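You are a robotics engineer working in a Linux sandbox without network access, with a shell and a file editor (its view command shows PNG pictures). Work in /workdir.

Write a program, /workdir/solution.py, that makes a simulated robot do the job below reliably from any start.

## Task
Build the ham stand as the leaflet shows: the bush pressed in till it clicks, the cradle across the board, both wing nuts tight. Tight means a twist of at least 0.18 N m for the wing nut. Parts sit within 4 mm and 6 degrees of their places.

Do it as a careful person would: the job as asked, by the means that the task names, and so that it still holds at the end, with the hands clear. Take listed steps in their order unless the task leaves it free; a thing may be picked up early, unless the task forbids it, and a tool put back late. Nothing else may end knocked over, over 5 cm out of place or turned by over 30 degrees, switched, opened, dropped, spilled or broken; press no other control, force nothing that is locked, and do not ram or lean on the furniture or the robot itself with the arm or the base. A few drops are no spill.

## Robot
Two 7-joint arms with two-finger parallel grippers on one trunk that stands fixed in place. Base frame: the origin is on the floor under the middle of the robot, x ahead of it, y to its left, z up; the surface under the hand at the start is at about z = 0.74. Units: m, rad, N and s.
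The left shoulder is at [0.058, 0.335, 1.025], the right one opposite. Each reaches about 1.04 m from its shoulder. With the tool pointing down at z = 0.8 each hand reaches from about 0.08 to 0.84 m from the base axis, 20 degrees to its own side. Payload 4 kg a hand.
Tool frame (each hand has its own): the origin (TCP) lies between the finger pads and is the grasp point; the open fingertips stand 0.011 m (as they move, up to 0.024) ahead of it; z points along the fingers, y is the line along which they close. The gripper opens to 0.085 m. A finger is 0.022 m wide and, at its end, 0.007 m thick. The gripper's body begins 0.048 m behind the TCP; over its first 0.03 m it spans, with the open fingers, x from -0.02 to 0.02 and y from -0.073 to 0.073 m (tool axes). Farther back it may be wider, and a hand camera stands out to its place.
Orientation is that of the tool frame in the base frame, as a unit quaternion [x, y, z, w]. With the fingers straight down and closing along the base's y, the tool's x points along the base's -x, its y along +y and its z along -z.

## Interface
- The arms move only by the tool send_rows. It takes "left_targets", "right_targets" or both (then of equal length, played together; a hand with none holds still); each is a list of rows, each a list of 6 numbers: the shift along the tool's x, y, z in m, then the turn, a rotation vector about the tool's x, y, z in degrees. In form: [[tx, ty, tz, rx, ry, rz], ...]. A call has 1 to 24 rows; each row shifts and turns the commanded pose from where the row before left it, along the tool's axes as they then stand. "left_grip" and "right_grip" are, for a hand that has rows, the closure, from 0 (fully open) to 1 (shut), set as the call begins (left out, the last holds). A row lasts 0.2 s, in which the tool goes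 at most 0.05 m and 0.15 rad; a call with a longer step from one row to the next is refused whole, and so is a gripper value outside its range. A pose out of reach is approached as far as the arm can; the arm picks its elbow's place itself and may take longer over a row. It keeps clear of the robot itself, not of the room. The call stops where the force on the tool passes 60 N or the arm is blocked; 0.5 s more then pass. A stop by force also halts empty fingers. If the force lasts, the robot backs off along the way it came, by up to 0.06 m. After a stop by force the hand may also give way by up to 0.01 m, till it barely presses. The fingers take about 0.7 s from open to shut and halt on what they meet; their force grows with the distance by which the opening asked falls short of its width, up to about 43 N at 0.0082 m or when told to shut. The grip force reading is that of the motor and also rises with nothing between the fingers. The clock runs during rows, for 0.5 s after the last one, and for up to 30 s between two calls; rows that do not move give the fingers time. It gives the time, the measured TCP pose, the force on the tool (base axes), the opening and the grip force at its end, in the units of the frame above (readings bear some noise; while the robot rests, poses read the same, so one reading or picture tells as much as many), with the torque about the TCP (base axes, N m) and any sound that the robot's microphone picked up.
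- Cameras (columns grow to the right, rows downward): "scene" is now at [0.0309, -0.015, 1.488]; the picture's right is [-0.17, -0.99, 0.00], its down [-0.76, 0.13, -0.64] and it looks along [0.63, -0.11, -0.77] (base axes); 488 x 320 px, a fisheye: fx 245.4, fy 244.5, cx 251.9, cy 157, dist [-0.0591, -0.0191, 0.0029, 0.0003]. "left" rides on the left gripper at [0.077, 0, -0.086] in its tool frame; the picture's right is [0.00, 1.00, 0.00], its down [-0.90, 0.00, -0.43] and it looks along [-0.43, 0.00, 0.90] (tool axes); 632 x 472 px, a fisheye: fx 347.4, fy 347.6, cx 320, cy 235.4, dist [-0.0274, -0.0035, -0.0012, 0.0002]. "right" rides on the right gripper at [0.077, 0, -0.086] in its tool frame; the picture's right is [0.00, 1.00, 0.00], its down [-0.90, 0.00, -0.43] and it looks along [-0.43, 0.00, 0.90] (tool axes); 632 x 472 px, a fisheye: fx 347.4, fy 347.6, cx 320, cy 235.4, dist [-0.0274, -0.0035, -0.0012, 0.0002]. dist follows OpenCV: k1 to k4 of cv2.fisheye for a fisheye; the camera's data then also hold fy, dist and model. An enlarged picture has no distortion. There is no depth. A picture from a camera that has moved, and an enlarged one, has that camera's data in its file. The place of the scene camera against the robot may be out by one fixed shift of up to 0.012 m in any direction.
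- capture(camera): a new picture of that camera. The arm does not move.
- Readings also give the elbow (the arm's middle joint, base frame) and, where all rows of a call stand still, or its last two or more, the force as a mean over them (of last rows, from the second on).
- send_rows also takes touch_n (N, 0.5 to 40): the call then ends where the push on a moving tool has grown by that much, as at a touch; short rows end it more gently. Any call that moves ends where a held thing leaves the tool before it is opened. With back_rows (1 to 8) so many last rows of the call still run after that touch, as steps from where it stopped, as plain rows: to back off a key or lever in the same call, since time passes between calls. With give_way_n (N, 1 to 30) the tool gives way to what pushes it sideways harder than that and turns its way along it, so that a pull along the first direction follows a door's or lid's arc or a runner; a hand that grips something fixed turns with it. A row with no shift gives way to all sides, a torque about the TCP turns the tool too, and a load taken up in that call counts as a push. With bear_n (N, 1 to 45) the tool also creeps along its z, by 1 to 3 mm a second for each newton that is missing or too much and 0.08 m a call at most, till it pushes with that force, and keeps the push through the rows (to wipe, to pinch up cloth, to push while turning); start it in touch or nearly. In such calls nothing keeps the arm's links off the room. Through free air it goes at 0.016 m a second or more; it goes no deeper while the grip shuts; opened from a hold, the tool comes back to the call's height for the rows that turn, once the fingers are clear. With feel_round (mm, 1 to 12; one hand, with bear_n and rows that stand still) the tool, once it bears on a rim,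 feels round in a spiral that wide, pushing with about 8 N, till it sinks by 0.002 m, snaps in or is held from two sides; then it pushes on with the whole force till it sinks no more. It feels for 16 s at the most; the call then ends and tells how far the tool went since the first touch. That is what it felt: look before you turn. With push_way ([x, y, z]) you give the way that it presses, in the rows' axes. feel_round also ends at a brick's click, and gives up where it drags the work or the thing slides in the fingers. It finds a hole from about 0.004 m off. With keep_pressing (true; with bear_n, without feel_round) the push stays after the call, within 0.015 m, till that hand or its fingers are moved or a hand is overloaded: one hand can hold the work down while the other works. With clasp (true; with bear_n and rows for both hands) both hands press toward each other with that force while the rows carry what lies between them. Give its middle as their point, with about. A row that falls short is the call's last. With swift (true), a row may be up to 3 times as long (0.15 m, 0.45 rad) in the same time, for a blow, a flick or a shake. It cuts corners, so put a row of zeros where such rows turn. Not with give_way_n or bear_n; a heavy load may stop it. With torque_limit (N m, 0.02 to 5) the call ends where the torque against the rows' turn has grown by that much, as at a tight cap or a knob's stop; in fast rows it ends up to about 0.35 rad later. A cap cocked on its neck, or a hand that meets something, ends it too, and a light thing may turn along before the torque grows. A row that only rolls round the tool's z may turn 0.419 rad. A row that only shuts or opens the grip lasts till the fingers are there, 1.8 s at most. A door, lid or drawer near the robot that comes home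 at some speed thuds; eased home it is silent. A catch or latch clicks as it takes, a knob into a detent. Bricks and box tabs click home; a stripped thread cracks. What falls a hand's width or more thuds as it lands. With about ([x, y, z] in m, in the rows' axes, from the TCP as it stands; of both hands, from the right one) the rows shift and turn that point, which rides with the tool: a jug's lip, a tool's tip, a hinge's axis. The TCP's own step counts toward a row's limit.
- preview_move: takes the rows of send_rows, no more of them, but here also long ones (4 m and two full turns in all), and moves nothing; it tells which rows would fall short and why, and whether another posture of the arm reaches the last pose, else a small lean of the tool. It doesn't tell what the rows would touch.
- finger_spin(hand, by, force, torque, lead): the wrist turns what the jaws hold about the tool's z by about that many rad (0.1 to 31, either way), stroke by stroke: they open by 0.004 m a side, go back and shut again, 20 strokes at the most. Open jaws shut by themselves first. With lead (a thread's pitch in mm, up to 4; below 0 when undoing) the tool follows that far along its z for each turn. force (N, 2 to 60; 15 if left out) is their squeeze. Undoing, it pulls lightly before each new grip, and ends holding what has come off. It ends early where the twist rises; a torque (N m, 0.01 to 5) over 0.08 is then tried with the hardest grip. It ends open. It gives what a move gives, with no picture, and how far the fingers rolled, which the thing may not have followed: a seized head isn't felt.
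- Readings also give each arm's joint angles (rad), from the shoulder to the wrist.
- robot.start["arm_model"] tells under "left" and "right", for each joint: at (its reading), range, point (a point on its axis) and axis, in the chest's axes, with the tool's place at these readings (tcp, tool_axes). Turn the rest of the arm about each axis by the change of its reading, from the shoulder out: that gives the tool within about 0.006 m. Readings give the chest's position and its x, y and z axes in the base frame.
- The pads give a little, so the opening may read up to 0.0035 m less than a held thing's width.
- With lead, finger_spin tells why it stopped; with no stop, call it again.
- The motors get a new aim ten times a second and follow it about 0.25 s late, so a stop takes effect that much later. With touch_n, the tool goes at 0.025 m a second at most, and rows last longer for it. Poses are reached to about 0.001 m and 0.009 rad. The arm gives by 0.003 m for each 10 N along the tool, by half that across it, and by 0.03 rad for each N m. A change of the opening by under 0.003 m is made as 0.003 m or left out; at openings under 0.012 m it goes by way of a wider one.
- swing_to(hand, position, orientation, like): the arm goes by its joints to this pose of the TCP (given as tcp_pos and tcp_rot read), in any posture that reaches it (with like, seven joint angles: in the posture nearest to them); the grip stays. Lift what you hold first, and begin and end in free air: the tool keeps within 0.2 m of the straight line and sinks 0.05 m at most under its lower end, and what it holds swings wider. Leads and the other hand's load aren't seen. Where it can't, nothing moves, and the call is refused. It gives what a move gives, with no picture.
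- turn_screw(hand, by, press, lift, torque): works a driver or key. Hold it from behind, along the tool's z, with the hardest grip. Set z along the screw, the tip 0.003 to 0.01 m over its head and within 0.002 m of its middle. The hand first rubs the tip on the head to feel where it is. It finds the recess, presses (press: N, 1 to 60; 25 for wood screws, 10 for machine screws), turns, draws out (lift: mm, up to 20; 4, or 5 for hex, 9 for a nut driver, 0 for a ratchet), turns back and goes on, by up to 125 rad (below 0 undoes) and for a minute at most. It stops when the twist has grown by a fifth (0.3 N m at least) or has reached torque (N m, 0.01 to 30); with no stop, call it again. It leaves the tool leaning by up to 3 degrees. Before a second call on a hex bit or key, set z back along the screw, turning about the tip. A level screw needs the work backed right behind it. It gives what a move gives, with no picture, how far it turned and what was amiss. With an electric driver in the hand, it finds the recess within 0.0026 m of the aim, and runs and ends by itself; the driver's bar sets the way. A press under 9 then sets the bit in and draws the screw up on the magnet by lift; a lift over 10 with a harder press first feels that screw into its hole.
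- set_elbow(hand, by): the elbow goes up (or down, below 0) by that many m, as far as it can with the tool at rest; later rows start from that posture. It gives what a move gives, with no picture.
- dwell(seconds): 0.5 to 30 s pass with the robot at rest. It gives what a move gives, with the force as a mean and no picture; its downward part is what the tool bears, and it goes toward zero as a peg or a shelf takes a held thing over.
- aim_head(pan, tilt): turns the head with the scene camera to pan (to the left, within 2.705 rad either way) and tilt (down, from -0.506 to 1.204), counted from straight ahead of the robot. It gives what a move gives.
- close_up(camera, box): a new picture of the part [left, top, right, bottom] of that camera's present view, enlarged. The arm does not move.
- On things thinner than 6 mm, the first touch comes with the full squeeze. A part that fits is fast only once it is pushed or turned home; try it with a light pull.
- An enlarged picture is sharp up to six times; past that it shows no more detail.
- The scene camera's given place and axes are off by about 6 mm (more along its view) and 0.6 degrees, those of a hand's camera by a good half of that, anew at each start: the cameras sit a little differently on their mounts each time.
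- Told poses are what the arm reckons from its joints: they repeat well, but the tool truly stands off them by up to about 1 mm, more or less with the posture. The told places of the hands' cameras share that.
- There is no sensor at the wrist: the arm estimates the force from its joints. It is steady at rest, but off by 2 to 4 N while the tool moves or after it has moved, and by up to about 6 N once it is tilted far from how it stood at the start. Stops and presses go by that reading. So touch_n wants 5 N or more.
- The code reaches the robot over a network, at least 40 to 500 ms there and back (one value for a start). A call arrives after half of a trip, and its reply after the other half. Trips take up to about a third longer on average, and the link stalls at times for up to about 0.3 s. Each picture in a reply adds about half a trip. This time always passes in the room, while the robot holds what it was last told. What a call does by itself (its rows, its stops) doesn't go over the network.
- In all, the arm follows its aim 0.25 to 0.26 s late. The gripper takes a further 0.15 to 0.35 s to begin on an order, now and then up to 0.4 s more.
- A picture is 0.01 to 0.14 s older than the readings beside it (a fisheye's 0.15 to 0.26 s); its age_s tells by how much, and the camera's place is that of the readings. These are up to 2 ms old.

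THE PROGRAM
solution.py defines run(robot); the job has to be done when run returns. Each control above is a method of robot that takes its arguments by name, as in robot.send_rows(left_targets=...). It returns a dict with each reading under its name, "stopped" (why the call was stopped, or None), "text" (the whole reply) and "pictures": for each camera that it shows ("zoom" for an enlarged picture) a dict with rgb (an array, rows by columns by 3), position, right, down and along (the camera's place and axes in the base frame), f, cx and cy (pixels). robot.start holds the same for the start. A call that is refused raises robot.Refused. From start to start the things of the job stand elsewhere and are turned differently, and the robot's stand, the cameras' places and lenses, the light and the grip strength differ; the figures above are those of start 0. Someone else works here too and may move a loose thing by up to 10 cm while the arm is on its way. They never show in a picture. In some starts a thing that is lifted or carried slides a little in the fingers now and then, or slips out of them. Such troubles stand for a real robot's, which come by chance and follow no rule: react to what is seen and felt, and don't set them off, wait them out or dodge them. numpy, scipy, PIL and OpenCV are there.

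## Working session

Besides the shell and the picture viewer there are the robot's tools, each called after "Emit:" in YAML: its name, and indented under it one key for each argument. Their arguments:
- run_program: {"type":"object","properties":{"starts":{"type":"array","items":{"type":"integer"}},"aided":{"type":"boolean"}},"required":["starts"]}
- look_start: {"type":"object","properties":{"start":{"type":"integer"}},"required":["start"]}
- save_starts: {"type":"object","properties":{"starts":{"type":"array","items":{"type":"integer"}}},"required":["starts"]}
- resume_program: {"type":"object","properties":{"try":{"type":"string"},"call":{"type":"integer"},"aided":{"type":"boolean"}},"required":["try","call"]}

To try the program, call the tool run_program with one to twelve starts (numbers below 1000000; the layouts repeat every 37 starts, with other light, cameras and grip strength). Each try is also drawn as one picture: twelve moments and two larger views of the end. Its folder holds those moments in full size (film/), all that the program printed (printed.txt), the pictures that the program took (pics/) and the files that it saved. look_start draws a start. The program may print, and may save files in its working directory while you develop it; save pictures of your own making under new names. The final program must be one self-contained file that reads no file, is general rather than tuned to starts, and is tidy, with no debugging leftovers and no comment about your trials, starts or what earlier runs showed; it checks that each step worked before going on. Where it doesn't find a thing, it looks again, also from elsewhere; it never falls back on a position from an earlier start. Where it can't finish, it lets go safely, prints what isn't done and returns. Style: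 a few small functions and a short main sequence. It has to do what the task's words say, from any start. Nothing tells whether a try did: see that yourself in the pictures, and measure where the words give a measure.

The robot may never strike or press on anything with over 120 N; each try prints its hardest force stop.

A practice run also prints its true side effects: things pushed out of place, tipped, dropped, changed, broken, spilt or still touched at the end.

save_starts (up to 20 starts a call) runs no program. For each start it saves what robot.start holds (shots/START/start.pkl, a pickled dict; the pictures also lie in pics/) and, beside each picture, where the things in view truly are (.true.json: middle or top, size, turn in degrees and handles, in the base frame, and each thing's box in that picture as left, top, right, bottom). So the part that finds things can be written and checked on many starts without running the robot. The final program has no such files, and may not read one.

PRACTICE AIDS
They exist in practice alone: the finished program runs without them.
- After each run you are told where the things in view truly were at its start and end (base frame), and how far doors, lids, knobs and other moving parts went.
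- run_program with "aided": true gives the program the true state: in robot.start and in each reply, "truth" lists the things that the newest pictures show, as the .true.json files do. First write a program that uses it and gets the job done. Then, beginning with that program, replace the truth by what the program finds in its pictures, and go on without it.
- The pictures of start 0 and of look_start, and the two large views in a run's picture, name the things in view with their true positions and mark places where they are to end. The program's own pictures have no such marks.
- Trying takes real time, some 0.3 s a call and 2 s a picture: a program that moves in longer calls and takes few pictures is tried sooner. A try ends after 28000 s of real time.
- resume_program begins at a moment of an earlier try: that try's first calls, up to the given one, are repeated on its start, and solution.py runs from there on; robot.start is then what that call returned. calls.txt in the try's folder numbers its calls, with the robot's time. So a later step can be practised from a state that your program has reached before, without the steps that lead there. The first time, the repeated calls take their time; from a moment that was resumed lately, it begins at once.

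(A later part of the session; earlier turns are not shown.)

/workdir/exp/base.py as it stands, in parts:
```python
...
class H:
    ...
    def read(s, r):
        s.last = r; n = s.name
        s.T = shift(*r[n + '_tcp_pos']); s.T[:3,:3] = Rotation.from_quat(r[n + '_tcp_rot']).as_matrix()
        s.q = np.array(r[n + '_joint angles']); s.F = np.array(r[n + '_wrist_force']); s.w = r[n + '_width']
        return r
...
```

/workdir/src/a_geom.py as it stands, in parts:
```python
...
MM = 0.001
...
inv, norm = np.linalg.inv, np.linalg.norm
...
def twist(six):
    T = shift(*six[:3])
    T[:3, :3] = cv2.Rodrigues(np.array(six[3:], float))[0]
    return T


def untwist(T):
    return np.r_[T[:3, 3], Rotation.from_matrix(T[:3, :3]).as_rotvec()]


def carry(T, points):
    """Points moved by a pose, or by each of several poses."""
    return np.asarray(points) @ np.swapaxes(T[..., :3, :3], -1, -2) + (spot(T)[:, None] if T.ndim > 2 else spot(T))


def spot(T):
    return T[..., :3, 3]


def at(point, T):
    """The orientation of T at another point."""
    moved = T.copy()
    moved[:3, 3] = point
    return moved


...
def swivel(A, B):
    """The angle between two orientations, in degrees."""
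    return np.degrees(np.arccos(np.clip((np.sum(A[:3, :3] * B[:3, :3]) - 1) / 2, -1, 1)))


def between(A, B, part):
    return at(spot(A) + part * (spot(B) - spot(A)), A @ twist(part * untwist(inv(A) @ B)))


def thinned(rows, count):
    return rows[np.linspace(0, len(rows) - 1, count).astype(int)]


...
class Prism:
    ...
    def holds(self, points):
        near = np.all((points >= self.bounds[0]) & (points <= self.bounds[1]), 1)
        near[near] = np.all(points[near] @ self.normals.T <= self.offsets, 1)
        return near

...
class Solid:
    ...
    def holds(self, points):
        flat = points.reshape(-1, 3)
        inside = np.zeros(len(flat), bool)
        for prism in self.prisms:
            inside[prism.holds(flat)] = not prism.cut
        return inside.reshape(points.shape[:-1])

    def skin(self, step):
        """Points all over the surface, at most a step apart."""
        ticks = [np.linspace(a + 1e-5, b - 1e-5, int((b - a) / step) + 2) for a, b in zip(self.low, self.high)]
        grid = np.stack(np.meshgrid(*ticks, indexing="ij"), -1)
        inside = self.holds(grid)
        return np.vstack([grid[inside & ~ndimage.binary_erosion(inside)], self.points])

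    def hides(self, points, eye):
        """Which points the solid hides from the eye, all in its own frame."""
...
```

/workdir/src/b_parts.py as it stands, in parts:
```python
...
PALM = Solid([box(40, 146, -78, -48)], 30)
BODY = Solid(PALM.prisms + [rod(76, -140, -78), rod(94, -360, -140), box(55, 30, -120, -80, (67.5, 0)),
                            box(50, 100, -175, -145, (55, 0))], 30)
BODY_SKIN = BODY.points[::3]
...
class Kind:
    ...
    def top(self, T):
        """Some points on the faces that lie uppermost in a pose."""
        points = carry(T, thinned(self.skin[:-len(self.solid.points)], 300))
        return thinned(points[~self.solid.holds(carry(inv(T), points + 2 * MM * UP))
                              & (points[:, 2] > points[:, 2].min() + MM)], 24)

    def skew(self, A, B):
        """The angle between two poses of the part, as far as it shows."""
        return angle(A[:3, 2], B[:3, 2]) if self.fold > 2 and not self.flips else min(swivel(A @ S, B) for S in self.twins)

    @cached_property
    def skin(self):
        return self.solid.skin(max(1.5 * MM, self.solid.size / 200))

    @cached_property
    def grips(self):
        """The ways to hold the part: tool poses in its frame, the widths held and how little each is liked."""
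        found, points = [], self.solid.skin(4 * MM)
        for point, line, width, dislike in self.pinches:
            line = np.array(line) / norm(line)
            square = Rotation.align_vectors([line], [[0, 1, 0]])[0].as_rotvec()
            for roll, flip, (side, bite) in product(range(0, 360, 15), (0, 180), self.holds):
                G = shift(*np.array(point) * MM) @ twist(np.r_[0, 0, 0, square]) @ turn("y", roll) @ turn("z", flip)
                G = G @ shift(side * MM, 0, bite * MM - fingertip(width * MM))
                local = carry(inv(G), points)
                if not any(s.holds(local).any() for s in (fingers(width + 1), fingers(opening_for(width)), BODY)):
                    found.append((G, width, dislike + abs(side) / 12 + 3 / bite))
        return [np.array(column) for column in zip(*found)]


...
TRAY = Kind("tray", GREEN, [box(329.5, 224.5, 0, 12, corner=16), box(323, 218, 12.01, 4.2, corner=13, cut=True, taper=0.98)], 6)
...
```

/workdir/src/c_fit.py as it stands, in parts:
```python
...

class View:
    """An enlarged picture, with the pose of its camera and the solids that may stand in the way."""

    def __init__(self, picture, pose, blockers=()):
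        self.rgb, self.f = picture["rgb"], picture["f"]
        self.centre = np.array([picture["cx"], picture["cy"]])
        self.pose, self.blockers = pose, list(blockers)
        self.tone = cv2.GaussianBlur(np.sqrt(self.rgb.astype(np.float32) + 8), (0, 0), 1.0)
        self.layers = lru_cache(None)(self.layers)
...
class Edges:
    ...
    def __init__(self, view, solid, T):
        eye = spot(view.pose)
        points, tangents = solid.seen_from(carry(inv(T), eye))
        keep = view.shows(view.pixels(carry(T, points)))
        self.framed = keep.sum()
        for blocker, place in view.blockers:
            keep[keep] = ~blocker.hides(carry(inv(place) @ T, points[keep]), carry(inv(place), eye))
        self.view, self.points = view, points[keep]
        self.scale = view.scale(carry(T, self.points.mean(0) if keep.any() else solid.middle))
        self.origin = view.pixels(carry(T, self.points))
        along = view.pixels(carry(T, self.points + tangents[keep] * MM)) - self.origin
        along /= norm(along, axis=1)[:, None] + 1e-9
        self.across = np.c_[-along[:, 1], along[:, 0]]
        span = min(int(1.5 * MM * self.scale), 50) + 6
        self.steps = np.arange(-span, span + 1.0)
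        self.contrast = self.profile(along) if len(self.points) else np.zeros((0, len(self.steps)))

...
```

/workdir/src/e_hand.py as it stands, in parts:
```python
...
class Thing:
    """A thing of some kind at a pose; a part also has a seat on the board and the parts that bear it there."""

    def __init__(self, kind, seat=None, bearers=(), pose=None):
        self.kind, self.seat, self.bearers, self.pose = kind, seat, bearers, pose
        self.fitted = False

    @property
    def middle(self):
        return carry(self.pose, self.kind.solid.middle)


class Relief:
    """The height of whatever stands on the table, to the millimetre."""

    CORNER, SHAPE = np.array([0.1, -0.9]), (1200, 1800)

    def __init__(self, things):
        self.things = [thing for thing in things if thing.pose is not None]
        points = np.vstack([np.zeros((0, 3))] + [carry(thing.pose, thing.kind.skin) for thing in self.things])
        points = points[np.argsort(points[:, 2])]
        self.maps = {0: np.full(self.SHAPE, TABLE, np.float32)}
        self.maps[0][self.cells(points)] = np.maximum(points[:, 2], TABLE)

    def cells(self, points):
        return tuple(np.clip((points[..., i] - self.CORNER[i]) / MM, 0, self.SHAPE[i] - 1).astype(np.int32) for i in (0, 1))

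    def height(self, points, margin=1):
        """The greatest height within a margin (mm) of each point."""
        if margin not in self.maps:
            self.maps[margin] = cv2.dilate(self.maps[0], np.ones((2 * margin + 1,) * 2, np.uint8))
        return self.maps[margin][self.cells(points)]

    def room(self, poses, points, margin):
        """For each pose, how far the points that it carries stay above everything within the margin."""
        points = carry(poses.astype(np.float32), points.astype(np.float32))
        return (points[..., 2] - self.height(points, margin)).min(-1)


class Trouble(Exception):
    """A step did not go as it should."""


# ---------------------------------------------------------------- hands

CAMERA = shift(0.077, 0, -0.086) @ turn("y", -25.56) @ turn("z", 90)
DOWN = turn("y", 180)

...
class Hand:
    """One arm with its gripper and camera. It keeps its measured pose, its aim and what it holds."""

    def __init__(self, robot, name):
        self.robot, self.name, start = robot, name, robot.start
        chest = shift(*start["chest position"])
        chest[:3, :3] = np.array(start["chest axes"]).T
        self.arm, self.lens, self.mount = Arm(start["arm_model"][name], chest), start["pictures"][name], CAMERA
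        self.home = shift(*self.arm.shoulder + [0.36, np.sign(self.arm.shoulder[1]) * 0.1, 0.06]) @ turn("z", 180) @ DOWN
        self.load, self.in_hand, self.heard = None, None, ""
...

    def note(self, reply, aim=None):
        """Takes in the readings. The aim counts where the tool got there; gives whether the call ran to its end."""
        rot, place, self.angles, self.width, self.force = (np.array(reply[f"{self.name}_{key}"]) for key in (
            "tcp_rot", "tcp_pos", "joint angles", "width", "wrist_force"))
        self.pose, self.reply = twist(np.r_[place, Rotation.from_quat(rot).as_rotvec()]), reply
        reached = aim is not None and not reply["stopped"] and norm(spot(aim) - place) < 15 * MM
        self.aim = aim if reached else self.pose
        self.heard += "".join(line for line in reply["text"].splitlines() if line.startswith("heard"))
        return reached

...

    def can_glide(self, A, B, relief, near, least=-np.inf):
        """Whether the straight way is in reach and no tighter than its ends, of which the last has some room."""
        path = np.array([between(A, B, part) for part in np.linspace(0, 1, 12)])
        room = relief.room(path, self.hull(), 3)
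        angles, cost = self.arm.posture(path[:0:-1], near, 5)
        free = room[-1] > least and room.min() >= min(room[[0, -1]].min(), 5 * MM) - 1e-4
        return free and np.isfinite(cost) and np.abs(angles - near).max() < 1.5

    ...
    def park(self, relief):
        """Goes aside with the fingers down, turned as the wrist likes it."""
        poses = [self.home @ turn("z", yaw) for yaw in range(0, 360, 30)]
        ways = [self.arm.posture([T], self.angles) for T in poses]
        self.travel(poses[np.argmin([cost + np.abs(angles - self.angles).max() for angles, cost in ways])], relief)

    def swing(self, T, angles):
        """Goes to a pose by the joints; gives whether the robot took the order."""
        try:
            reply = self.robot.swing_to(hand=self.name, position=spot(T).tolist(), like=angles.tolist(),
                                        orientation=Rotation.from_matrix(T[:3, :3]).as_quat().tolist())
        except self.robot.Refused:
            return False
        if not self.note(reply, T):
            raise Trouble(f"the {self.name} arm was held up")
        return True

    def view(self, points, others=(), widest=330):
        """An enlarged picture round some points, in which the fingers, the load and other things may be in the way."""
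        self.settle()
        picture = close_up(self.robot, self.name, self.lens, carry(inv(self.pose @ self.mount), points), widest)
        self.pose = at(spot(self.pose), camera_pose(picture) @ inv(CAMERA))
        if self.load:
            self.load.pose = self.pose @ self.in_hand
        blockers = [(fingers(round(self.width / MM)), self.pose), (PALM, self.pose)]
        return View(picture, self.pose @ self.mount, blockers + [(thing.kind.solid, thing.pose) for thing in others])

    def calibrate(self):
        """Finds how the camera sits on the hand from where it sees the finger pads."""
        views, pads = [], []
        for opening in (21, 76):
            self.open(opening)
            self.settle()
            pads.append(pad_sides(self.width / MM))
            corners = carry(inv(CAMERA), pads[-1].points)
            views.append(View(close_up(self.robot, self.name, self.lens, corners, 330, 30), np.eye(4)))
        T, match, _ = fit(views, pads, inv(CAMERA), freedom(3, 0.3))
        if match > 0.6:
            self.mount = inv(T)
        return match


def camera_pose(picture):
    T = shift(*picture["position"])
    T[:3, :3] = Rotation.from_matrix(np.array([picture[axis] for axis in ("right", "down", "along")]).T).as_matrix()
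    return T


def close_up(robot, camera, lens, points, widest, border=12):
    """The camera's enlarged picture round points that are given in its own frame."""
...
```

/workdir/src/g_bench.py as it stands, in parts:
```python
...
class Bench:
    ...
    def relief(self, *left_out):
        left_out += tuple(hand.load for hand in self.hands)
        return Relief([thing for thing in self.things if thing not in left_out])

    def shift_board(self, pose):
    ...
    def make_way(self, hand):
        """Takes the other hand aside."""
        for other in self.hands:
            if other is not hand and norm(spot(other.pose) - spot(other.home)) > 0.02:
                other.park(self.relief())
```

```bash
cd /workdir && cat src/h_skills.py src/i_survey.py exp/dev.py exp/r1.py tools/b.sh tools/lg.sh
```

```text
# ---------------------------------------------------------------- looking closely

def look(hand, points, relief, middle=None, views=()):
    """Makes up a pair of pictures of some points, from either side of where the hand is or of another pose."""
    middle, views = hand.aim if middle is None else middle, list(views)
    near = [thing for thing in relief.things + [hand.load] if thing and thing.kind is not TRAY]
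    step = max(35 * MM, 0.2 * norm(spot(middle @ hand.mount) - points.mean(0)))
    for side, up in ((1, 10), (-1, 10), (1, 35), (-1, 35), (-0.7, 0), (0.7, 0), (0, 0), (0, 40)):
        T = hand.withdrawn(middle @ shift(y=side * step), up * MM)
        apart = all(norm(spot(T @ hand.mount) - spot(view.pose)) > 0.68 * step for view in views)
        if len(views) < 2 and apart and hand.can_glide(hand.aim, T, relief, hand.angles, 6 * MM):
            hand.go(T)
            views.append(hand.view(points, near))
    return views or [hand.view(points, near)]


def without(views, thing):
    """The same views, in which the thing doesn't count as being in its own way."""
    for view in views:
        view.blockers = [blocker for blocker in view.blockers if blocker[1] is not thing.pose]
    return views


def measure(views, kind, guess, relief, play):
    """Fits a part that lies about there to some views: level on the ground, else level, else in any way."""
    pivot = guess[:3, :3] @ kind.solid.middle
    level = min((levelled(guess, rest @ twin) for rest in kind.rests for twin in kind.twins), key=lambda L: swivel(L, guess))
    level = shift(*carry(guess, kind.solid.middle) - carry(level, kind.solid.middle)) @ level
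    ray = carry(guess, kind.solid.middle) - np.mean([spot(view.pose) for view in views], 0)
    lowered = shift(*-hover(kind, level, relief) * ray / min(ray[2], -0.5 * norm(ray))) @ level
    ways = [(lowered, (play, play, 0.3), (0.05, 0.05, play), 0), (level, (play, play, 4), (0.05, 0.05, play), 0.04),
            (guess, play, 2 * play, 0.22)]
    best, lead = None, -1
    for start, mm, degrees, doubt in ways:
        if lead < 0.97 - doubt:
            found = fit(views, kind.solid, start, freedom(mm, degrees, pivot=pivot))
            if found[1] - doubt > lead:
                best, lead = found, found[1] - doubt
    trace("measure", views, kind.solid, *best[:2], guess)
    return best


def identify(views, kind, guess, relief):
    """Measures a part in the way round that the views speak for."""
    return max((measure(views, kind, pose, relief, 3) for pose in kind.lookalikes(guess)), key=lambda found: found[2])


def hover(kind, T, relief):
    """How far the foot of a part is over the ground."""
    points = carry(T, kind.skin)
    foot = points[points[:, 2] < points[:, 2].min() + 2 * MM]
    return foot[:, 2].min() - np.percentile(relief.height(foot), 30)


def examine(hand, thing, relief, play=4):
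    """Measures from close by where a part is; gives whether it was about where it was thought to be."""
    views = look(hand, carry(thing.pose, thing.kind.solid.points), relief)
    T, match, _ = measure(views, thing.kind, thing.pose, relief, play)
    if match > SEEN:
        thing.pose = T
    return match > SEEN


def levelled(T, rest):
    """The orientation nearest to T's in which a thing lies the same way up as in a rest."""
    up = T[:3, :3] @ rest[2, :3]
    return at(spot(T), turn(np.cross(up, UP) + 1e-12, angle(up, UP)) @ T)


SEEN = 0.55


def check_load(hand):
    """Measures how the part sits in the fingers."""
    kind, guess = hand.load.kind, hand.pose @ hand.in_hand
    points = carry(guess, kind.solid.points)
    views = [hand.view(points[points[:, 2] < hand.pose[2, 3] + 20 * MM], widest=420)]
    pivot = spot(hand.pose) - spot(guess)
    T, match, _ = fit(views, kind.solid, guess, freedom((1, 0.4, 1), (0.4, 1.5, 0.4), hand.pose, pivot))
    trace("load", views, kind.solid, T, match, guess)
    if match < SEEN:
        raise Trouble(f"the {kind.name} is not in the fingers as it was")
    hand.in_hand, hand.load.pose = inv(hand.pose) @ T, T


# ---------------------------------------------------------------- taking and putting

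def pick(bench, hand, thing, grip):
    """Comes over a part, looks where it lies, grips and lifts it; gives whether the grip still suited."""
    relief, (G, width) = bench.relief(thing), (column[grip] for column in thing.kind.grips[:2])
    bench.make_way(hand)
    hand.open(opening_for(width))
    T = thing.pose @ G
    hand.travel(backed(T, STANDOFF), bench.relief(), [T, raised(T, LIFT)])
    if not examine(hand, thing, relief):
        raise Trouble(f"the {thing.kind.name} is not where it was")
    T = thing.pose @ G
    lifts = [h for h in (0, 0.5 * MM, MM, 1.5 * MM) if np.isfinite(clearance(relief, raised(T, h)[None], width)[0])]
    if not lifts:
        return False
    T = raised(T, lifts[0])
    hand.travel(backed(T, 25 * MM), bench.relief(), [T])
    hand.go(T, pace=5 * MM, touch_n=9)
    hand.open(0)
    if not width - 5 < hand.width / MM < width + 2:
        hand.open(opening_for(width))
        hand.go(backed(T, STANDOFF))
        raise Trouble(f"the fingers missed the {thing.kind.name}")
    off = untwist(inv(hand.pose) @ thing.pose @ G) * [1, 0, 1, 0, 1, 0]
    hand.load, hand.in_hand = thing, twist(off) @ inv(G)
    hand.go(raised(T, LIFT), pace=12 * MM)
    return True


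def release(hand):
    thing, hand.load = hand.load, None
    thing.pose = hand.pose @ hand.in_hand
    hand.open(opening_for(round(hand.width / MM) + 1))
    hand.go(backed(hand.aim, STANDOFF), pace=15 * MM)


def lower(hand, pose, slack=2.5 * MM, force=6):
    """Lowers the load straight down towards a pose till it is borne; gives how far over that pose it stays."""
    T = pose @ inv(hand.in_hand)
    hand.glide(raised(T, -slack), pace=2 * MM, touch_n=force)
    return (hand.pose @ hand.in_hand)[2, 3] - pose[2, 3]


def set_down(bench, hand, pose):
    T = pose @ inv(hand.in_hand)
    hand.travel(raised(T, LIFT), bench.relief(), [T, backed(T, STANDOFF)])
    check_load(hand)
    hand.go(raised(pose @ inv(hand.in_hand), 4 * MM), pace=12 * MM)
    lower(hand, pose, 1.5 * MM)
    release(hand)


# ---------------------------------------------------------------- fitting

def find_seat(bench, hand, thing):
    """Measures the board, or the parts that are to bear this one, and gives the seat's pose."""
    board, relief = bench.board, bench.relief()
    if not thing.bearers:
        seat = board.pose @ thing.seat
        views = without(look(hand, carry(seat, SURROUNDINGS), relief), board)
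        tie = freedom((5, 5, 0.5), (0.05, 0.05, 1.5), pivot=spot(seat) - spot(board.pose))
        T, match, _ = fit(views, board.kind.solid, board.pose, tie)
        trace("board", views, board.kind.solid, T, match, board.pose)
        if match < SEEN:
            raise Trouble("the board is not where it was")
        bench.shift_board(T)
        return T @ thing.seat
    marks = [carry(bearer.pose, mark) for bearer, mark in thing.bearers]
    views = look(hand, np.vstack([mark + SURROUNDINGS / 4 for mark in marks]), relief)
    for (bearer, _), mark in zip(thing.bearers, marks):
        without(views, bearer)
    for (bearer, _), mark in zip(thing.bearers, marks):
        tie = freedom((3, 3, 1), 0.7, pivot=mark - spot(bearer.pose))
        T, match, _ = fit(views, bearer.kind.solid, bearer.pose, tie)
        trace("bearer", views, bearer.kind.solid, T, match, bearer.pose)
        if match < SEEN:
            raise Trouble(f"the {bearer.kind.name} is not where it was")
        bearer.pose = T
    seen = np.array([carry(bearer.pose, mark) for bearer, mark in thing.bearers])
    drawn = np.array([carry(board.pose @ bearer.seat, mark) for bearer, mark in thing.bearers])
    yaw = heading(seen[-1] - seen[0]) - heading(drawn[-1] - drawn[0])
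    return shift(*seen.mean(0)) @ turn("z", yaw) @ shift(*-drawn.mean(0)) @ board.pose @ thing.seat


SURROUNDINGS = np.array(list(product((-1, 1), (-1, 1), (0,)))) * 0.055
PECKS = [(0, 0)] + [(r * np.cos(a), r * np.sin(a)) for r, n in ((1.1, 6), (2.1, 10)) for a in np.arange(n) * 2 * np.pi / n]


def insert(hand, seat, depth):
    """Brings the load down into its seat, trying round about where it lands on the rim; gives the height left."""
    for x, y in PECKS:
        pose = shift(x * MM, y * MM) @ seat
        T = pose @ inv(hand.in_hand)
        hand.go(raised(T, depth + 4 * MM), pace=10 * MM)
        left = lower(hand, raised(pose, max(depth - 8 * MM, 0)), 0 if depth > 8 * MM else 2 * MM) + max(depth - 8 * MM, 0)
        trace("peck", x, y, left / MM, hand.force, hand.reply["stopped"])
        if left < depth - 4 * MM:
            if depth > 20 * MM:
                hand.glide(raised(T, 5 * MM), pace=5 * MM, touch_n=12)
                trace("slide", (hand.pose @ hand.in_hand)[2, 3] - pose[2, 3], hand.force, hand.reply["stopped"])
            left = lower(hand, pose, force=8)
            trace("down", left / MM, hand.force, hand.reply["stopped"])
            return left
        hand.go(raised(hand.aim, 4 * MM))
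    raise Trouble(f"the {hand.load.kind.name} does not go in")


def press_home(bench, hand, bush):
    """Presses on the bush with the shut fingertips, harder each time, till it snaps in."""
    hand.open(0)
    tips = carry(at(np.zeros(3), hand.aim), fingers(0).points)
    low = tips[tips[:, 2] < tips[:, 2].min() + MM]
    T = at(carry(bush.pose, [0, 0, BUSH.solid.high[2]]) - np.r_[low[:, :2].mean(0), low[:, 2].min()], hand.aim)
    hand.travel(raised(T, 8 * MM), bench.relief())
    hand.glide(raised(T, -3 * MM), pace=2 * MM, touch_n=6)
    for force in (15, 25, 35, 45):
        if "snap" not in hand.heard:
            hand.send(np.zeros((10, 6)), None, bear_n=force, push_way=(-UP @ T[:3, :3]).tolist())
            trace("press", force, (spot(hand.pose) - spot(T)) / MM, hand.force, hand.reply["stopped"], hand.reply["text"][-300:])
    hand.go(raised(T, 10 * MM))
    trace("after", (spot(hand.pose) - spot(hand.aim)) / MM)
    hand.go(backed(hand.aim, STANDOFF))
    hand.open(60)
    if "snap" not in hand.heard:
        raise Trouble("the bush does not click")


def seat_part(bench, hand, thing, pose):
    kind, twin = thing.kind, inv(bench.board.pose @ thing.seat) @ pose
    T = pose @ inv(hand.in_hand)
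    hand.travel(raised(T, rise_over(kind)), bench.relief(), [T, backed(T, STANDOFF)])
    seat = find_seat(bench, hand, thing) @ twin
    hand.travel(raised(seat @ inv(hand.in_hand), kind.depth + 12 * MM), bench.relief())
    check_load(hand)
    hand.heard = ""
    insert(hand, seat, kind.depth)
    if kind is NUT:
        screw_on(bench, hand, seat)
    release(hand)
    if kind is BUSH:
        press_home(bench, hand, thing)
    thing.pose = thing.pose @ inv(twin)
    if not examine(hand, thing, bench.relief(thing), 3):
        raise Trouble(f"the {kind.name} is not in its seat")
    off = inv(seat @ inv(twin)) @ thing.pose
    trace("seated", kind.name, untwist(off) * np.r_[[1000] * 3, [57.3] * 3])
    thing.fitted = True


def fit_part(bench, thing):
    for _ in range(8):
        relief = bench.relief(thing)
        seat, stops = bench.board.pose @ thing.seat, stops_for(thing.kind, bench.board, relief)
        hand, grip, thing.pose, goal, last = plan(bench.hands, thing, seat, stops, relief, [])
        trace("plan", thing.kind.name, hand.name, thing.kind.grips[1][grip], grip, last, angle((goal @ thing.kind.grips[0][grip])[:3, 2], -UP))
        try:
            picked = pick(bench, hand, thing, grip)
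        except Trouble as trouble:
            trace("TROUBLE", trouble)
            where, thing.pose = thing.middle, None
            find_parts(bench, [thing], [where])
            continue
        if picked:
            if last:
                return seat_part(bench, hand, thing, goal)
            set_down(bench, hand, goal)


# ---------------------------------------------------------------- finding things

def square(centre, half):
    return centre + np.array(list(product((-half, half), (-half, half), (0,))))


def head_view(robot, points):
    """The scene camera's enlarged picture round some points."""
    lens = robot.capture(camera="scene")["pictures"]["scene"]
    eye = camera_pose(lens)
    return View(close_up(robot, "scene", lens, carry(inv(eye), points), 300, 0), eye)


def find_big(robot, kind, places):
    """Looks for a big thing with the scene camera, at one place after another; gives its pose or None."""
    for x, y in places:
        centre = np.array([x, y, TABLE])
        robot.aim_head(pan=float(np.arctan2(y, x) / 2), tilt=0.7 if kind is LEAFLET else 0.85)
        view = head_view(robot, np.vstack([square(centre, 0.3), centre + UP * (0.35 if kind is LEAFLET else 0)]))
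        worth, T = spy(Chart(view, centre, 0.2 + kind.solid.size / 2, 3 * MM), kind, kind.lays(4), 6, 8)[0]
        trace("big", [view], kind.solid, T, worth, T)
        if worth > 0.5:
            ray = carry(T, kind.solid.middle) - spot(view.pose)
            return shift(*ray / ray[2] * (kind.rests[0][2, 3] + TABLE - T[2, 3])) @ levelled(T, STANDING)
    return None


def find_furniture(bench):
    """Finds the board, the trays at its ends and the leaflet behind it."""
    bench.board.pose = find_big(bench.robot, BOARD, [(0.65, 0.07), (0.65, -0.15), (0.65, 0.25), (0.5, 0), (0.8, 0)])
    if bench.board.pose is None:
        raise Trouble("the board is not to be seen")
    x, y = spot(bench.board.pose)[:2]
    for tray, side in zip(bench.trays, (0.33, -0.33)):
        tray.pose = find_big(bench.robot, TRAY, [(x - 0.05, y + side), (x - 0.05, y + 1.4 * side)])
    bench.leaflet.pose = find_big(bench.robot, LEAFLET, [(x + 0.25, y + side) for side in (0, 0.2, -0.2)])


def overlook(bench, centre):
    """Brings the handier camera high over a place; gives the hand, or None where neither gets there."""
    relief, choices = bench.relief(), []
    for hand in bench.hands:
        tilts, rolls = np.array(list(product((0, 12, 24, 36), range(0, 360, 30)))).T
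        poses = np.array([shift(*centre) @ turn(np.cross(centre - hand.arm.shoulder, UP), tilt) @ turn("z", roll) @ DOWN
                          @ shift(z=-0.33) @ turn("y", 13) @ shift(*-spot(CAMERA)) for tilt, roll in zip(tilts, rolls)])
        angles, cost = hand.arm.postures(poses)
        cost = (cost + 0.4 * np.abs(angles - hand.angles).max(2)).min(1) + (tilts / 20) ** 2
        cost[relief.room(poses, np.vstack([fingers(85).points, BODY_SKIN]), 20) < 25 * MM] = np.inf
        choices.append((cost.min(), hand, poses[cost.argmin()]))
    cost, hand, T = min(choices, key=lambda choice: choice[0])
    if not np.isfinite(cost):
        return None
    bench.make_way(hand)
    hand.travel(T, relief)
    hand.open(85)
    return hand


def covered(view, points, things):
    """What share of some points the view shows on top of things that are known already."""
    mask = np.zeros(view.rgb.shape[:2], np.uint8)
    for thing in things:
        pixels = view.pixels(carry(thing.pose, thing.kind.skin))
        mask[tuple(pixels[view.shows(pixels)].astype(int).T[::-1])] = 1
    return view.sample(cv2.dilate(mask, np.ones((3, 3), np.uint8)), view.pixels(points)[None]).mean()


def refit_flat(hand, thing, view):
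    """Betters the pose of the board or a tray from a wide view."""
    T, match, _ = fit([view], thing.kind.solid, thing.pose, freedom((10, 10, 0.01), (0.002, 0.002, 2)))
    trace("flat", [view], thing.kind.solid, T, match, thing.pose)
    return T if match > SEEN else thing.pose


def confirm(hand, kind, guess, relief, stand):
    """Makes sure of a sighting in a closer picture and in one from aside; gives the pose or None."""
    points = carry(guess, kind.solid.points)
    views = [hand.view(points, [thing for thing in relief.things if thing.kind is not TRAY])]
    T, match, _ = identify(views, kind, guess, relief)
    trace("cand", kind.name, match, views[0].tint(kind, T), carry(T, kind.solid.middle) / MM)
    if match < SURE or views[0].tint(kind, T) < 0.4:
        return None
    views = look(hand, points, relief, stand, views)
    T, match, _ = identify(views, kind, T, relief)
    trace("ground", match, hover(kind, T, relief) / MM)
    return T if match > SURE and -5 * MM < hover(kind, T, relief) < 15 * MM else None


SURE = 0.65


def survey(bench, hand, centre, wanted):
    """Looks for the wanted things round a place, the big ones first."""
    stand, view = hand.aim, hand.view(square(centre, 0.2), widest=420)
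    for tray in bench.trays:
        if tray.pose is not None and norm(spot(tray.pose) - centre) < 0.05:
            tray.pose = refit_flat(hand, tray, view)
    chart = Chart(view, centre, 0.27, 1.2 * MM)
    on_board = norm((carry(inv(bench.board.pose), centre) / [0.22, 0.3, 1])[:2]) < 1
    for kind in sorted({thing.kind for thing in wanted}, key=lambda kind: -kind.solid.size):
        lays = [raised(T, height * MM) for T in kind.lays(np.clip(0.4 / kind.solid.size, 3, 15))
                for height in (6, 27)[:1 + on_board]]
        doubts = 0
        for worth, guess in spy(chart, kind, lays, 10, 3):
            missing = [thing for thing in wanted if thing.kind is kind and thing.pose is None]
            known = [thing for thing in bench.parts + [bench.holder] if thing.pose is not None]
            if not missing or worth < 0.5 or doubts == 3:
                break
            if covered(view, kind.top(guess), known) < 0.4:
                trace("worth", worth)
                missing[0].pose = confirm(hand, kind, guess, bench.relief(), stand)
                doubts += missing[0].pose is None


def find_parts(bench, wanted, places):
    """Looks for things at some places, and then all over the table, the nearest places first."""
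    middle = spot(bench.board.pose)
    grid = [middle + [x, y, 0] for x, y in product((-0.15, 0.02, 0.19), np.arange(-0.6, 0.7, 0.2))]
    grid.sort(key=lambda point: min(norm(point - place) for place in places[-1:]))
    for place in places + grid:
        if all(thing.pose is not None for thing in wanted if thing.seat is not None):
            return
        centre = np.r_[place[:2], TABLE]
        hand = overlook(bench, centre)
        if hand:
            survey(bench, hand, centre, [thing for thing in wanted if thing.pose is None])


# ================= development harness (never in the final program)
import pickle, os, time, traceback
np.set_printoptions(suppress=True, linewidth=160, precision=2)
LOG = open('log.txt', 'w'); COUNT = [0, 0.0]; NPIC = [0]
def log(*a): print('[%d %.0fs]' % tuple(COUNT), *[('%.2f' % x if isinstance(x, float) else x) for x in a], file=LOG, flush=True)
def six(T):
    u = untwist(T); return np.round(np.r_[u[:3] * 1000, np.degrees(u[3:])], 2)
def trace(tag, *a):
    if a and isinstance(a[0], list) and a[0] and isinstance(a[0][0], View):
        views, solid, T, match, guess = a[:5]
        NPIC[0] += 1; ims = []
        for v in views:
            im = v.rgb.copy(); e = Edges(v, solid, T)
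            for p, g in zip(e.origin, e.found(T)):
                cv2.circle(im, (int(p[0] * 16), int(p[1] * 16)), 18, (0, 255, 0) if g > .6 else (255, 0, 0), -1, cv2.LINE_AA, 4)
            ims.append(cv2.resize(im, (632, 632)))
        cv2.imwrite('v%03d_%s.jpg' % (NPIC[0], tag), np.hstack(ims)[..., ::-1])
        names = {id(k.solid): k.name for k in globals().values() if isinstance(k, Kind)}
        pickle.dump(dict(tag=tag, kind=names.get(id(solid)), T=T, guess=guess, match=match, views=[dict(jpg=cv2.imencode('.png', v.rgb)[1], f=v.f, centre=v.centre, pose=v.pose,
            blockers=[(names.get(id(s), 'body' if s is PALM else round(2 * (s.high[1] * 1000 - 36))), P) for s, P in v.blockers]) for v in views]), open('v%03d.pkl' % NPIC[0], 'wb'))
        m = solid.middle
        log('v%03d' % NPIC[0], tag, names.get(id(solid)), 'match %.2f' % match, 'moved', (carry(T, m) - carry(guess, m)) * 1000, six(T @ inv(guess))[3:], 'at', np.round(spot(T) * 1000, 1), *a[5:])
    else:
        log(tag, *a)
class Proxy:
    def __init__(s, robot): s.r = robot; s.start = robot.start; s.Refused = robot.Refused
    def __getattr__(s, name):
        def call(**k):
            try: r = getattr(s.r, name)(**k)
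            except s.r.Refused as e:
                log('REFUSED', name, str(e)[:300]); raise
            COUNT[0] += 1; COUNT[1] = r.get('clock', COUNT[1])
            snd = [l for l in r['text'].split('\n') if 'sound' in l.lower() or 'heard' in l.lower()]
            if snd: log('   SOUND', snd)
            if r.get('stopped') and 'as much as was asked' not in r['stopped']: log('   STOP', name, r['stopped'])
            return r
        return call
def save_state(bench, tag):
    hs = [dict(mount=h.mount, aim=h.aim, load=bench.parts.index(h.load) if h.load else None, in_hand=h.in_hand) for h in bench.hands]
    pickle.dump(dict(start=bench.first, count=list(COUNT), hands=hs, things=[(t.pose, t.fitted) for t in bench.things]), open('state_%d.pkl' % COUNT[0], 'wb'))
    log('STATE', tag)
def load_state(robot, path):
    st = pickle.load(open(path, 'rb')); now = robot.start; robot.start = st['start']
    bench = Bench(robot); bench.first = st['start']; COUNT[:] = st['count']
    now = robot.dwell(seconds=0.5)
    for h, s in zip(bench.hands, st['hands']):
        h.note(now, s['aim']); h.mount = s['mount']; h.in_hand = s['in_hand']; h.load = None if s['load'] is None else bench.parts[s['load']]
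    for t, (p, f) in zip(bench.things, st['things']): t.pose, t.fitted = p, f
    return bench
RESUME = None
def screw_on(bench, hand, seat):
    save_state(bench, 'nut on stud'); raise Trouble('stop here')
def run(robot):
    robot = Proxy(robot)
    try:
        if RESUME: bench = load_state(robot, RESUME)
        else:
            bench = Bench(robot); bench.first = robot.start
            for hand in bench.hands:
                hand.park(bench.relief()); log('cal', hand.calibrate(), six(inv(CAMERA) @ hand.mount))
            find_furniture(bench)
            find_parts(bench, bench.parts + [bench.holder], [spot(t.pose) for t in bench.trays if t.pose is not None])
        for thing in bench.parts:
            if not thing.fitted:
                save_state(bench, thing.kind.name)
                fit_part(bench, thing)
    except Exception:
        log(traceback.format_exc())
#!/bin/bash
# b.sh extra...: sources + dev harness + extra
cd /workdir; cat src/[a-y]_*.py exp/dev.py "$@" > solution.py; python3 -m py_compile solution.py
#!/bin/bash
# lg.sh RUN [from-call]: short log
d=$(ls -d /workdir/runs/$1* | tail -1)
awk -v from=${2:-0} '{ if (match($0,/^\[[0-9]+/)) c=substr($0,2,RLENGTH-1)+0; if (c>=from) print }' $d/log.txt | sed 's/\(\.[0-9][0-9]\)[0-9]*/\1/g; s/  */ /g; s/stopped in row.*asked.*/touch/' | cut -c1-${3:-150}
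```

```bash
cd /workdir; ls runs; ls view | tail -20; tools/lg.sh 014 | tail -70
```

```text
002_start0
003_start1
004_start3
005_start4
006_start12
006_start2
006_start7
007_start3
008_start3
009_start3
010_start0
010_start12
010_start14
010_start5
010_start8
010_start9
011_start3
012_start3
013_start12
013_start3
013_start8
013_start9
014_start3
a.png
b.png
c.png
[101 120s] worth 0.52
[103 122s] v050 measure holder match 0.29 moved [ -2.92 -13.54 22.73] [ 0. 0.01 -0.18] at [ 677.7 -116.1 767. ]
[103 122s] cand holder 0.29 0.90 [ 677.73 -116.06 776.04]
[103 122s] STATE dish
[103 122s] plan dish right 56 125 True 15.00
[111 135s] v051 measure dish match 0.70 moved [-2.38 0.53 -2.77] [ 0.01 -0.01 -0.02] at [ 599.5 -381.9 741.7]
[124 155s] v052 board board match 0.93 moved [-3.82 6.37 0.67] [-0.02 0.01 -0.85] at [674.5 20.4 767.7]
[127 157s] v053 load dish match 0.68 moved [0.37 0.16 0.88] [-0.49 0.06 0.11] at [674.9 30.1 781. ]
[129 160s] peck 0 0 5.50 [-1.6 0.8 -1.2] touch
[132 164s] peck 1.10 0.00 5.38 [-0.4 0.2 0. ] touch
[135 167s] peck 0.55 0.95 5.70 [-1.5 0.1 -2.3] touch
[138 170s] peck -0.55 0.95 5.18 [-2.3 1.7 -2.7] touch
[141 174s] peck -1.10 0.00 5.51 [-2.2 1.9 -2.2] touch
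[144 177s] peck -0.55 -0.95 4.75 [-1.4 0.2 -1. ] touch
[147 180s] peck 0.55 -0.95 6.12 [-0.7 0.7 1. ] touch
[150 184s] peck 2.10 0.00 5.21 [-0.6 0.2 -1. ] touch
[153 187s] peck 1.70 1.23 5.20 [-0.2 -0.5 -0.2] touch
[156 193s] peck 0.65 2.00 -0.70 [-1. 1.2 -0.9] touch
[157 193s] down -1.02 [-1.3 0.7 1.1] None
[165 202s] v054 measure dish match 0.66 moved [-0.64 -2.15 0.12] [0.27 0.18 0.02] at [674.3 30. 760.3]
[165 202s] seated dish [-0.23 -0.46 -0.9 0.03 -0.01 0.35]
[165 202s] STATE bush
[165 202s] plan bush right 30 292 True 0.02
[173 220s] v055 measure bush match 0.94 moved [1.1 0.17 0.14] [-0. -0.01 2.3 ] at [ 496.7 -362.9 744.5]
[185 234s] v056 board board match 0.90 moved [ 0.48 -0.18 0. ] [ 0.03 0.04 -0.16] at [675. 20.3 767.7]
[188 237s] v057 load bush match 0.95 moved [ 0.3 -0.39 1.1 ] [-0.38 -0.26 0. ] at [ 674. -105.6 780.2]
[190 240s] peck 0 0 13.54 [-1.5 -0.3 -3.5] touch
[193 244s] peck 1.10 0.00 12.84 [-1.5 0.3 -1.9] touch
[196 247s] peck 0.55 0.95 13.84 [-1.3 1.7 -0.5] touch
[199 250s] peck -0.55 0.95 14.15 [-2. -1. -1.9] touch
[202 253s] peck -1.10 0.00 13.74 [-1.1 -1.2 0.2] touch
[205 257s] peck -0.55 -0.95 6.64 [ 1. 1.5 -0.6] None
[206 258s] down 0.94 [ 0.5 -0.8 4.7] None
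[212 268s] SOUND ['heard: snap']
[212 268s] press 15 [-0.13 0.74 -1.56] [-5.1 0.2 15.6] None .05, -0.04, 0.93, 0.03, 1.15, 1.72]
right_elbow: [0.40, -0.21, 1.23]
right joints allow a turn about the tool's z of: [5.23, -1.57]
chest position: [-0.00, -0.00, 1.02]
chest axes: [[1.0, 0.0, 0.00], [0.0, 1.0, 0.0], [-0.00, 0.0, 1.0]]
head pan, tilt: [0.00, 0.69]
heard: snap
[213 269s] after [ -0.53 -0.46 -10.76]
[221 276s] v058 measure bush match 0.94 moved [ 0.2 0.89 -1. ] [-0.16 0.41 -0.46] at [ 674.4 -104.8 753.6]
[221 276s] seated bush [-0.28 -0.11 -0.06 -0.02 -0.05 -0.75]
[221 276s] STATE cradle
[221 276s] plan cradle right 22 195 True 0.05
[230 290s] v059 measure cradle match 0.65 moved [-0.98 0.75 0.31] [-0.01 -0.01 -0.41] at [ 721.6 -392.6 744. ]
[242 304s] v060 bearer bush match 0.94 moved [-0.23 0. 0.58] [-0.07 -0.01 -0. ] at [ 674.2 -104.9 754.2]
[245 307s] v061 load cradle match 0.93 moved [-0.52 0.12 -0.84] [ 0.05 0.05 -0.12] at [ 673. -104.5 788.7]
[247 310s] peck 0 0 12.68 [-2.2 1.1 0.3] touch
[248 311s] down 12.48 [-1.6 1.9 -0.6] touch
[256 318s] v062 measure cradle match 0.68 moved [ 0.56 -0.26 -13.68] [ 0.12 -0.29 -0.11] at [ 673.7 -104.6 759. ]
[256 318s] seated cradle [-0.43 0.25 -1.2 -0.02 -0.1 -0.12]
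[256 318s] STATE upright
[256 318s] plan upright left 56 211 True 89.95
[265 332s] v063 measure upright match 0.87 moved [-0.21 -1.54 0.32] [-0.01 0.01 0.17] at [509.1 423. 751.8]
[278 352s] v064 board board match 0.00 moved [0. 0. 0.] [ 0. -0. -0.] at [675. 20.3 767.7]
[278 352s] Traceback (most recent call last):
 File "solution.py", line 1430, in run
 fit_part(bench, thing)
 ~~~~~~~~^^^^^^^^^^^^^^
 File "solution.py", line 1233, in fit_part
 return seat_part(bench, hand, thing, goal)
 File "solution.py", line 1200, in seat_part
 seat = find_seat(bench, hand, thing) @ twin
 ~~~~~~~~~^^^^^^^^^^^^^^^^^^^^
 File "solution.py", line 1133, in find_seat
 raise Trouble("the board is not where it was")
<run_path>.Trouble: the board is not where it was
```

View /workdir/start0/pics/000_scene.png

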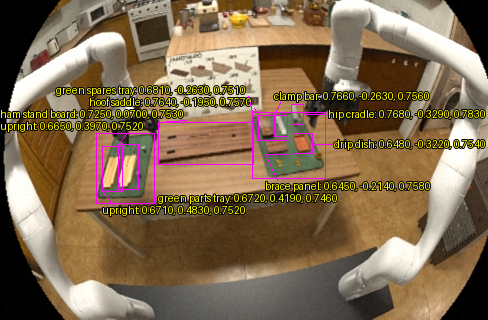

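```bash
cd /workdir && cp -r src src_v1 && python3 - <<'EOF'
import re
def sub(path, old, new, count=1):
    s = open(path).read()
    assert old in s, (path, old[:60])
    open(path, 'w').write(s.replace(old, new) if count == 0 else s.replace(old, new, count))

# Solid: dense skin cached on the solid
sub('src/a_geom.py', '''    def skin(self, step):
        """Points all over the surface, at most a step apart."""''', '''    @cached_property
    def skin(self):
        return self.strewn(max(1.5 * MM, self.size / 200))

    def strewn(self, step):
        """Points all over the surface, at most a step apart."""''')
sub('src/b_parts.py', '''    @cached_property
    def skin(self):
        return self.solid.skin(max(1.5 * MM, self.solid.size / 200))

''', '')
sub('src/b_parts.py', 'thinned(self.skin[:-len', 'thinned(self.solid.skin[:-len')
sub('src/b_parts.py', 'self.solid.skin(4 * MM)', 'self.solid.strewn(4 * MM)')
sub('src/c_fit.py', '''        for blocker, place in view.blockers:
            keep[keep] = ~blocker.hides(carry(inv(place) @ T, points[keep]), carry(inv(place), eye))
''', '''        others = [(shape, place) for shape, place in view.blockers
                  if shape is not solid or norm(spot(place) - spot(T)) > solid.size / 4]
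        keep[keep] = ~hidden(carry(T, points[keep]), eye, others)
''')
sub('src/c_fit.py', '''class View:''', '''def hidden(points, eye, shapes):
    """Which points are hidden from the eye by some solids at their poses."""
    gone = np.zeros(len(points), bool)
    for solid, T in shapes:
        gone[~gone] = solid.hides(carry(inv(T), points[~gone]), carry(inv(T), eye))
    return gone


class View:''')
sub('src/e_hand.py', '''        return carry(self.pose, self.kind.solid.middle)
''', '''        return carry(self.pose, self.kind.solid.middle)

    @property
    def shapes(self):
        return [] if self.pose is None else [(self.kind.solid, self.pose)]
''')
sub('src/e_hand.py', '''        self.things = [thing for thing in things if thing.pose is not None]
        points = np.vstack([np.zeros((0, 3))] + [carry(thing.pose, thing.kind.skin) for thing in self.things])
''', '''        shapes = [shape for thing in things for shape in thing.shapes]
        self.blockers = [(solid, T) for solid, T in shapes if solid is not TRAY.solid]
        points = np.vstack([np.zeros((0, 3))] + [carry(T, solid.skin) for solid, T in shapes])
''')
s = open('src/e_hand.py').read()
a, b = s.index('    def note(self'), s.index('    def can_glide')
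s = s[:a] + '''    @property
    def fingers(self):
        return fingers(round(self.width / MM))

    @property
    def shapes(self):
        return [(self.fingers, self.pose), (BODY, self.pose)]

    def note(self, reply):
        """Takes in the readings."""
        rot, place, self.angles, self.width, self.force = (np.array(reply[f"{self.name}_{key}"]) for key in (
            "tcp_rot", "tcp_pos", "joint angles", "width", "wrist_force"))
        self.pose, self.reply = twist(np.r_[place, Rotation.from_quat(rot).as_rotvec()]), reply
        self.heard += "".join(line for line in reply["text"].splitlines() if line.startswith("heard"))
        if self.load:
            self.load.pose = self.pose @ self.in_hand

    def reached(self, T):
        return not self.reply["stopped"] and norm(spot(T) - spot(self.pose)) < 15 * MM

    def send(self, rows, **options):
        options[self.name + "_targets"] = np.c_[np.array(rows)[:, :3], np.degrees(np.array(rows)[:, 3:])].tolist()
        self.note(self.robot.send_rows(**options))

    def glide(self, *poses, pace=30 * MM, **options):
        """Goes straight from pose to pose, by so much a row; gives whether it got there."""
        path = [self.pose]
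        for A, B in zip((self.pose, *poses), poses):
            count = int(max(norm(spot(B) - spot(A)) / pace, swivel(A, B) / 7)) + 1
            path += [between(A, B, (step + 1) / count) for step in range(count)]
        for first in range(0, len(path) - 1, 24):
            leg = path[first:first + 25]
            self.send([untwist(inv(a) @ b) for a, b in zip(leg, leg[1:])], **options)
            if not self.reached(leg[-1]):
                return False
        return True

    def go(self, *poses, **options):
        if not self.glide(*poses, **options):
            raise Trouble(f"the {self.name} arm was held up")

    def open(self, opening):
        """Sets the opening, in millimetres."""
        if abs(self.width / MM - opening) > 1.5 or not opening:
            self.send([np.zeros(6)], **{self.name + "_grip": float(max(0, 1 - opening / 85.3))})

    def settle(self):
        self.note(self.robot.dwell(seconds=0.5))

    def hull(self):
        """Points on the hand and its load, in the tool frame."""
        load = carry(self.in_hand, self.load.kind.solid.points[::4]) if self.load else np.zeros((0, 3))
        return np.vstack([self.fingers.points[::2], BODY_SKIN, load])

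''' + s[b:]
s = s.replace('self.aim', 'self.pose')
s = s.replace('It keeps its measured pose, its aim and what it holds.', 'It keeps its measured pose and what it holds.')
s = s.replace('''        if not self.note(reply, T):
''', '''        self.note(reply)
        if not self.reached(T):
''')
a, b = s.index('    def view(self'), s.index('    def calibrate')
s = s[:a] + '''    def view(self, points, blockers=(), widest=330):
        """An enlarged picture round some points, in which the fingers and other shapes may be in the way."""
        self.settle()
        picture = close_up(self.robot, self.name, self.lens, carry(inv(self.pose @ self.mount), points), widest)
        self.pose = at(spot(self.pose), camera_pose(picture) @ inv(CAMERA))
        return View(picture, self.pose @ self.mount, [(self.fingers, self.pose), (PALM, self.pose), *blockers])

''' + s[b:]
open('src/e_hand.py', 'w').write(s)

sub('src/g_bench.py', '''        left_out += tuple(hand.load for hand in self.hands)
        return Relief([thing for thing in self.things if thing not in left_out])
''', '''        """The relief of all things and hands but some; a hand's load is left out with it."""
        left_out += tuple(hand.load for hand in self.hands if hand in left_out)
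        return Relief([thing for thing in self.things + self.hands if thing not in left_out])

    def other(self, hand):
        return self.hands[hand is self.hands[0]]
''')
sub('src/g_bench.py', '''        for other in self.hands:
            if other is not hand and norm(spot(other.pose) - spot(other.home)) > 0.02:
                other.park(self.relief())
''', '''        other = self.other(hand)
        if norm(spot(other.pose) - spot(other.home)) > 0.02:
            other.park(self.relief(other))
''')
EOF
grep -n "rot\|tcp_pos" runs/014_start3/calls.txt | head -3; sed -n 125,131p runs/014_start3/calls.txt | cut -c1-400; python3 - <<'EOF'
import pickle
s=pickle.load(open('/workdir/shots/3/start.pkl','rb'))
print(s['left_tcp_rot'], s['right_tcp_rot'], s['right_tcp_pos'], s['pictures']['right']['along'], s['right_joint angles'])
EOF
```

```text
125 156.1 s send_rows
126 157.2 s dwell
127 157.2 s close_up
128 158.1 s send_rows
129 160.1 s send_rows
130 160.8 s send_rows
131 161.6 s send_rows
[0.0, 1.0, -0.001, 0.002] [0.0, 1.0, 0.0, 0.001] [0.475, -0.3485, 1.0015] [ 4.308e-01 -3.000e-04 -9.024e-01] [0.698, 0.428, 1.077, 1.679, -0.393, 1.272, -2.681]
```

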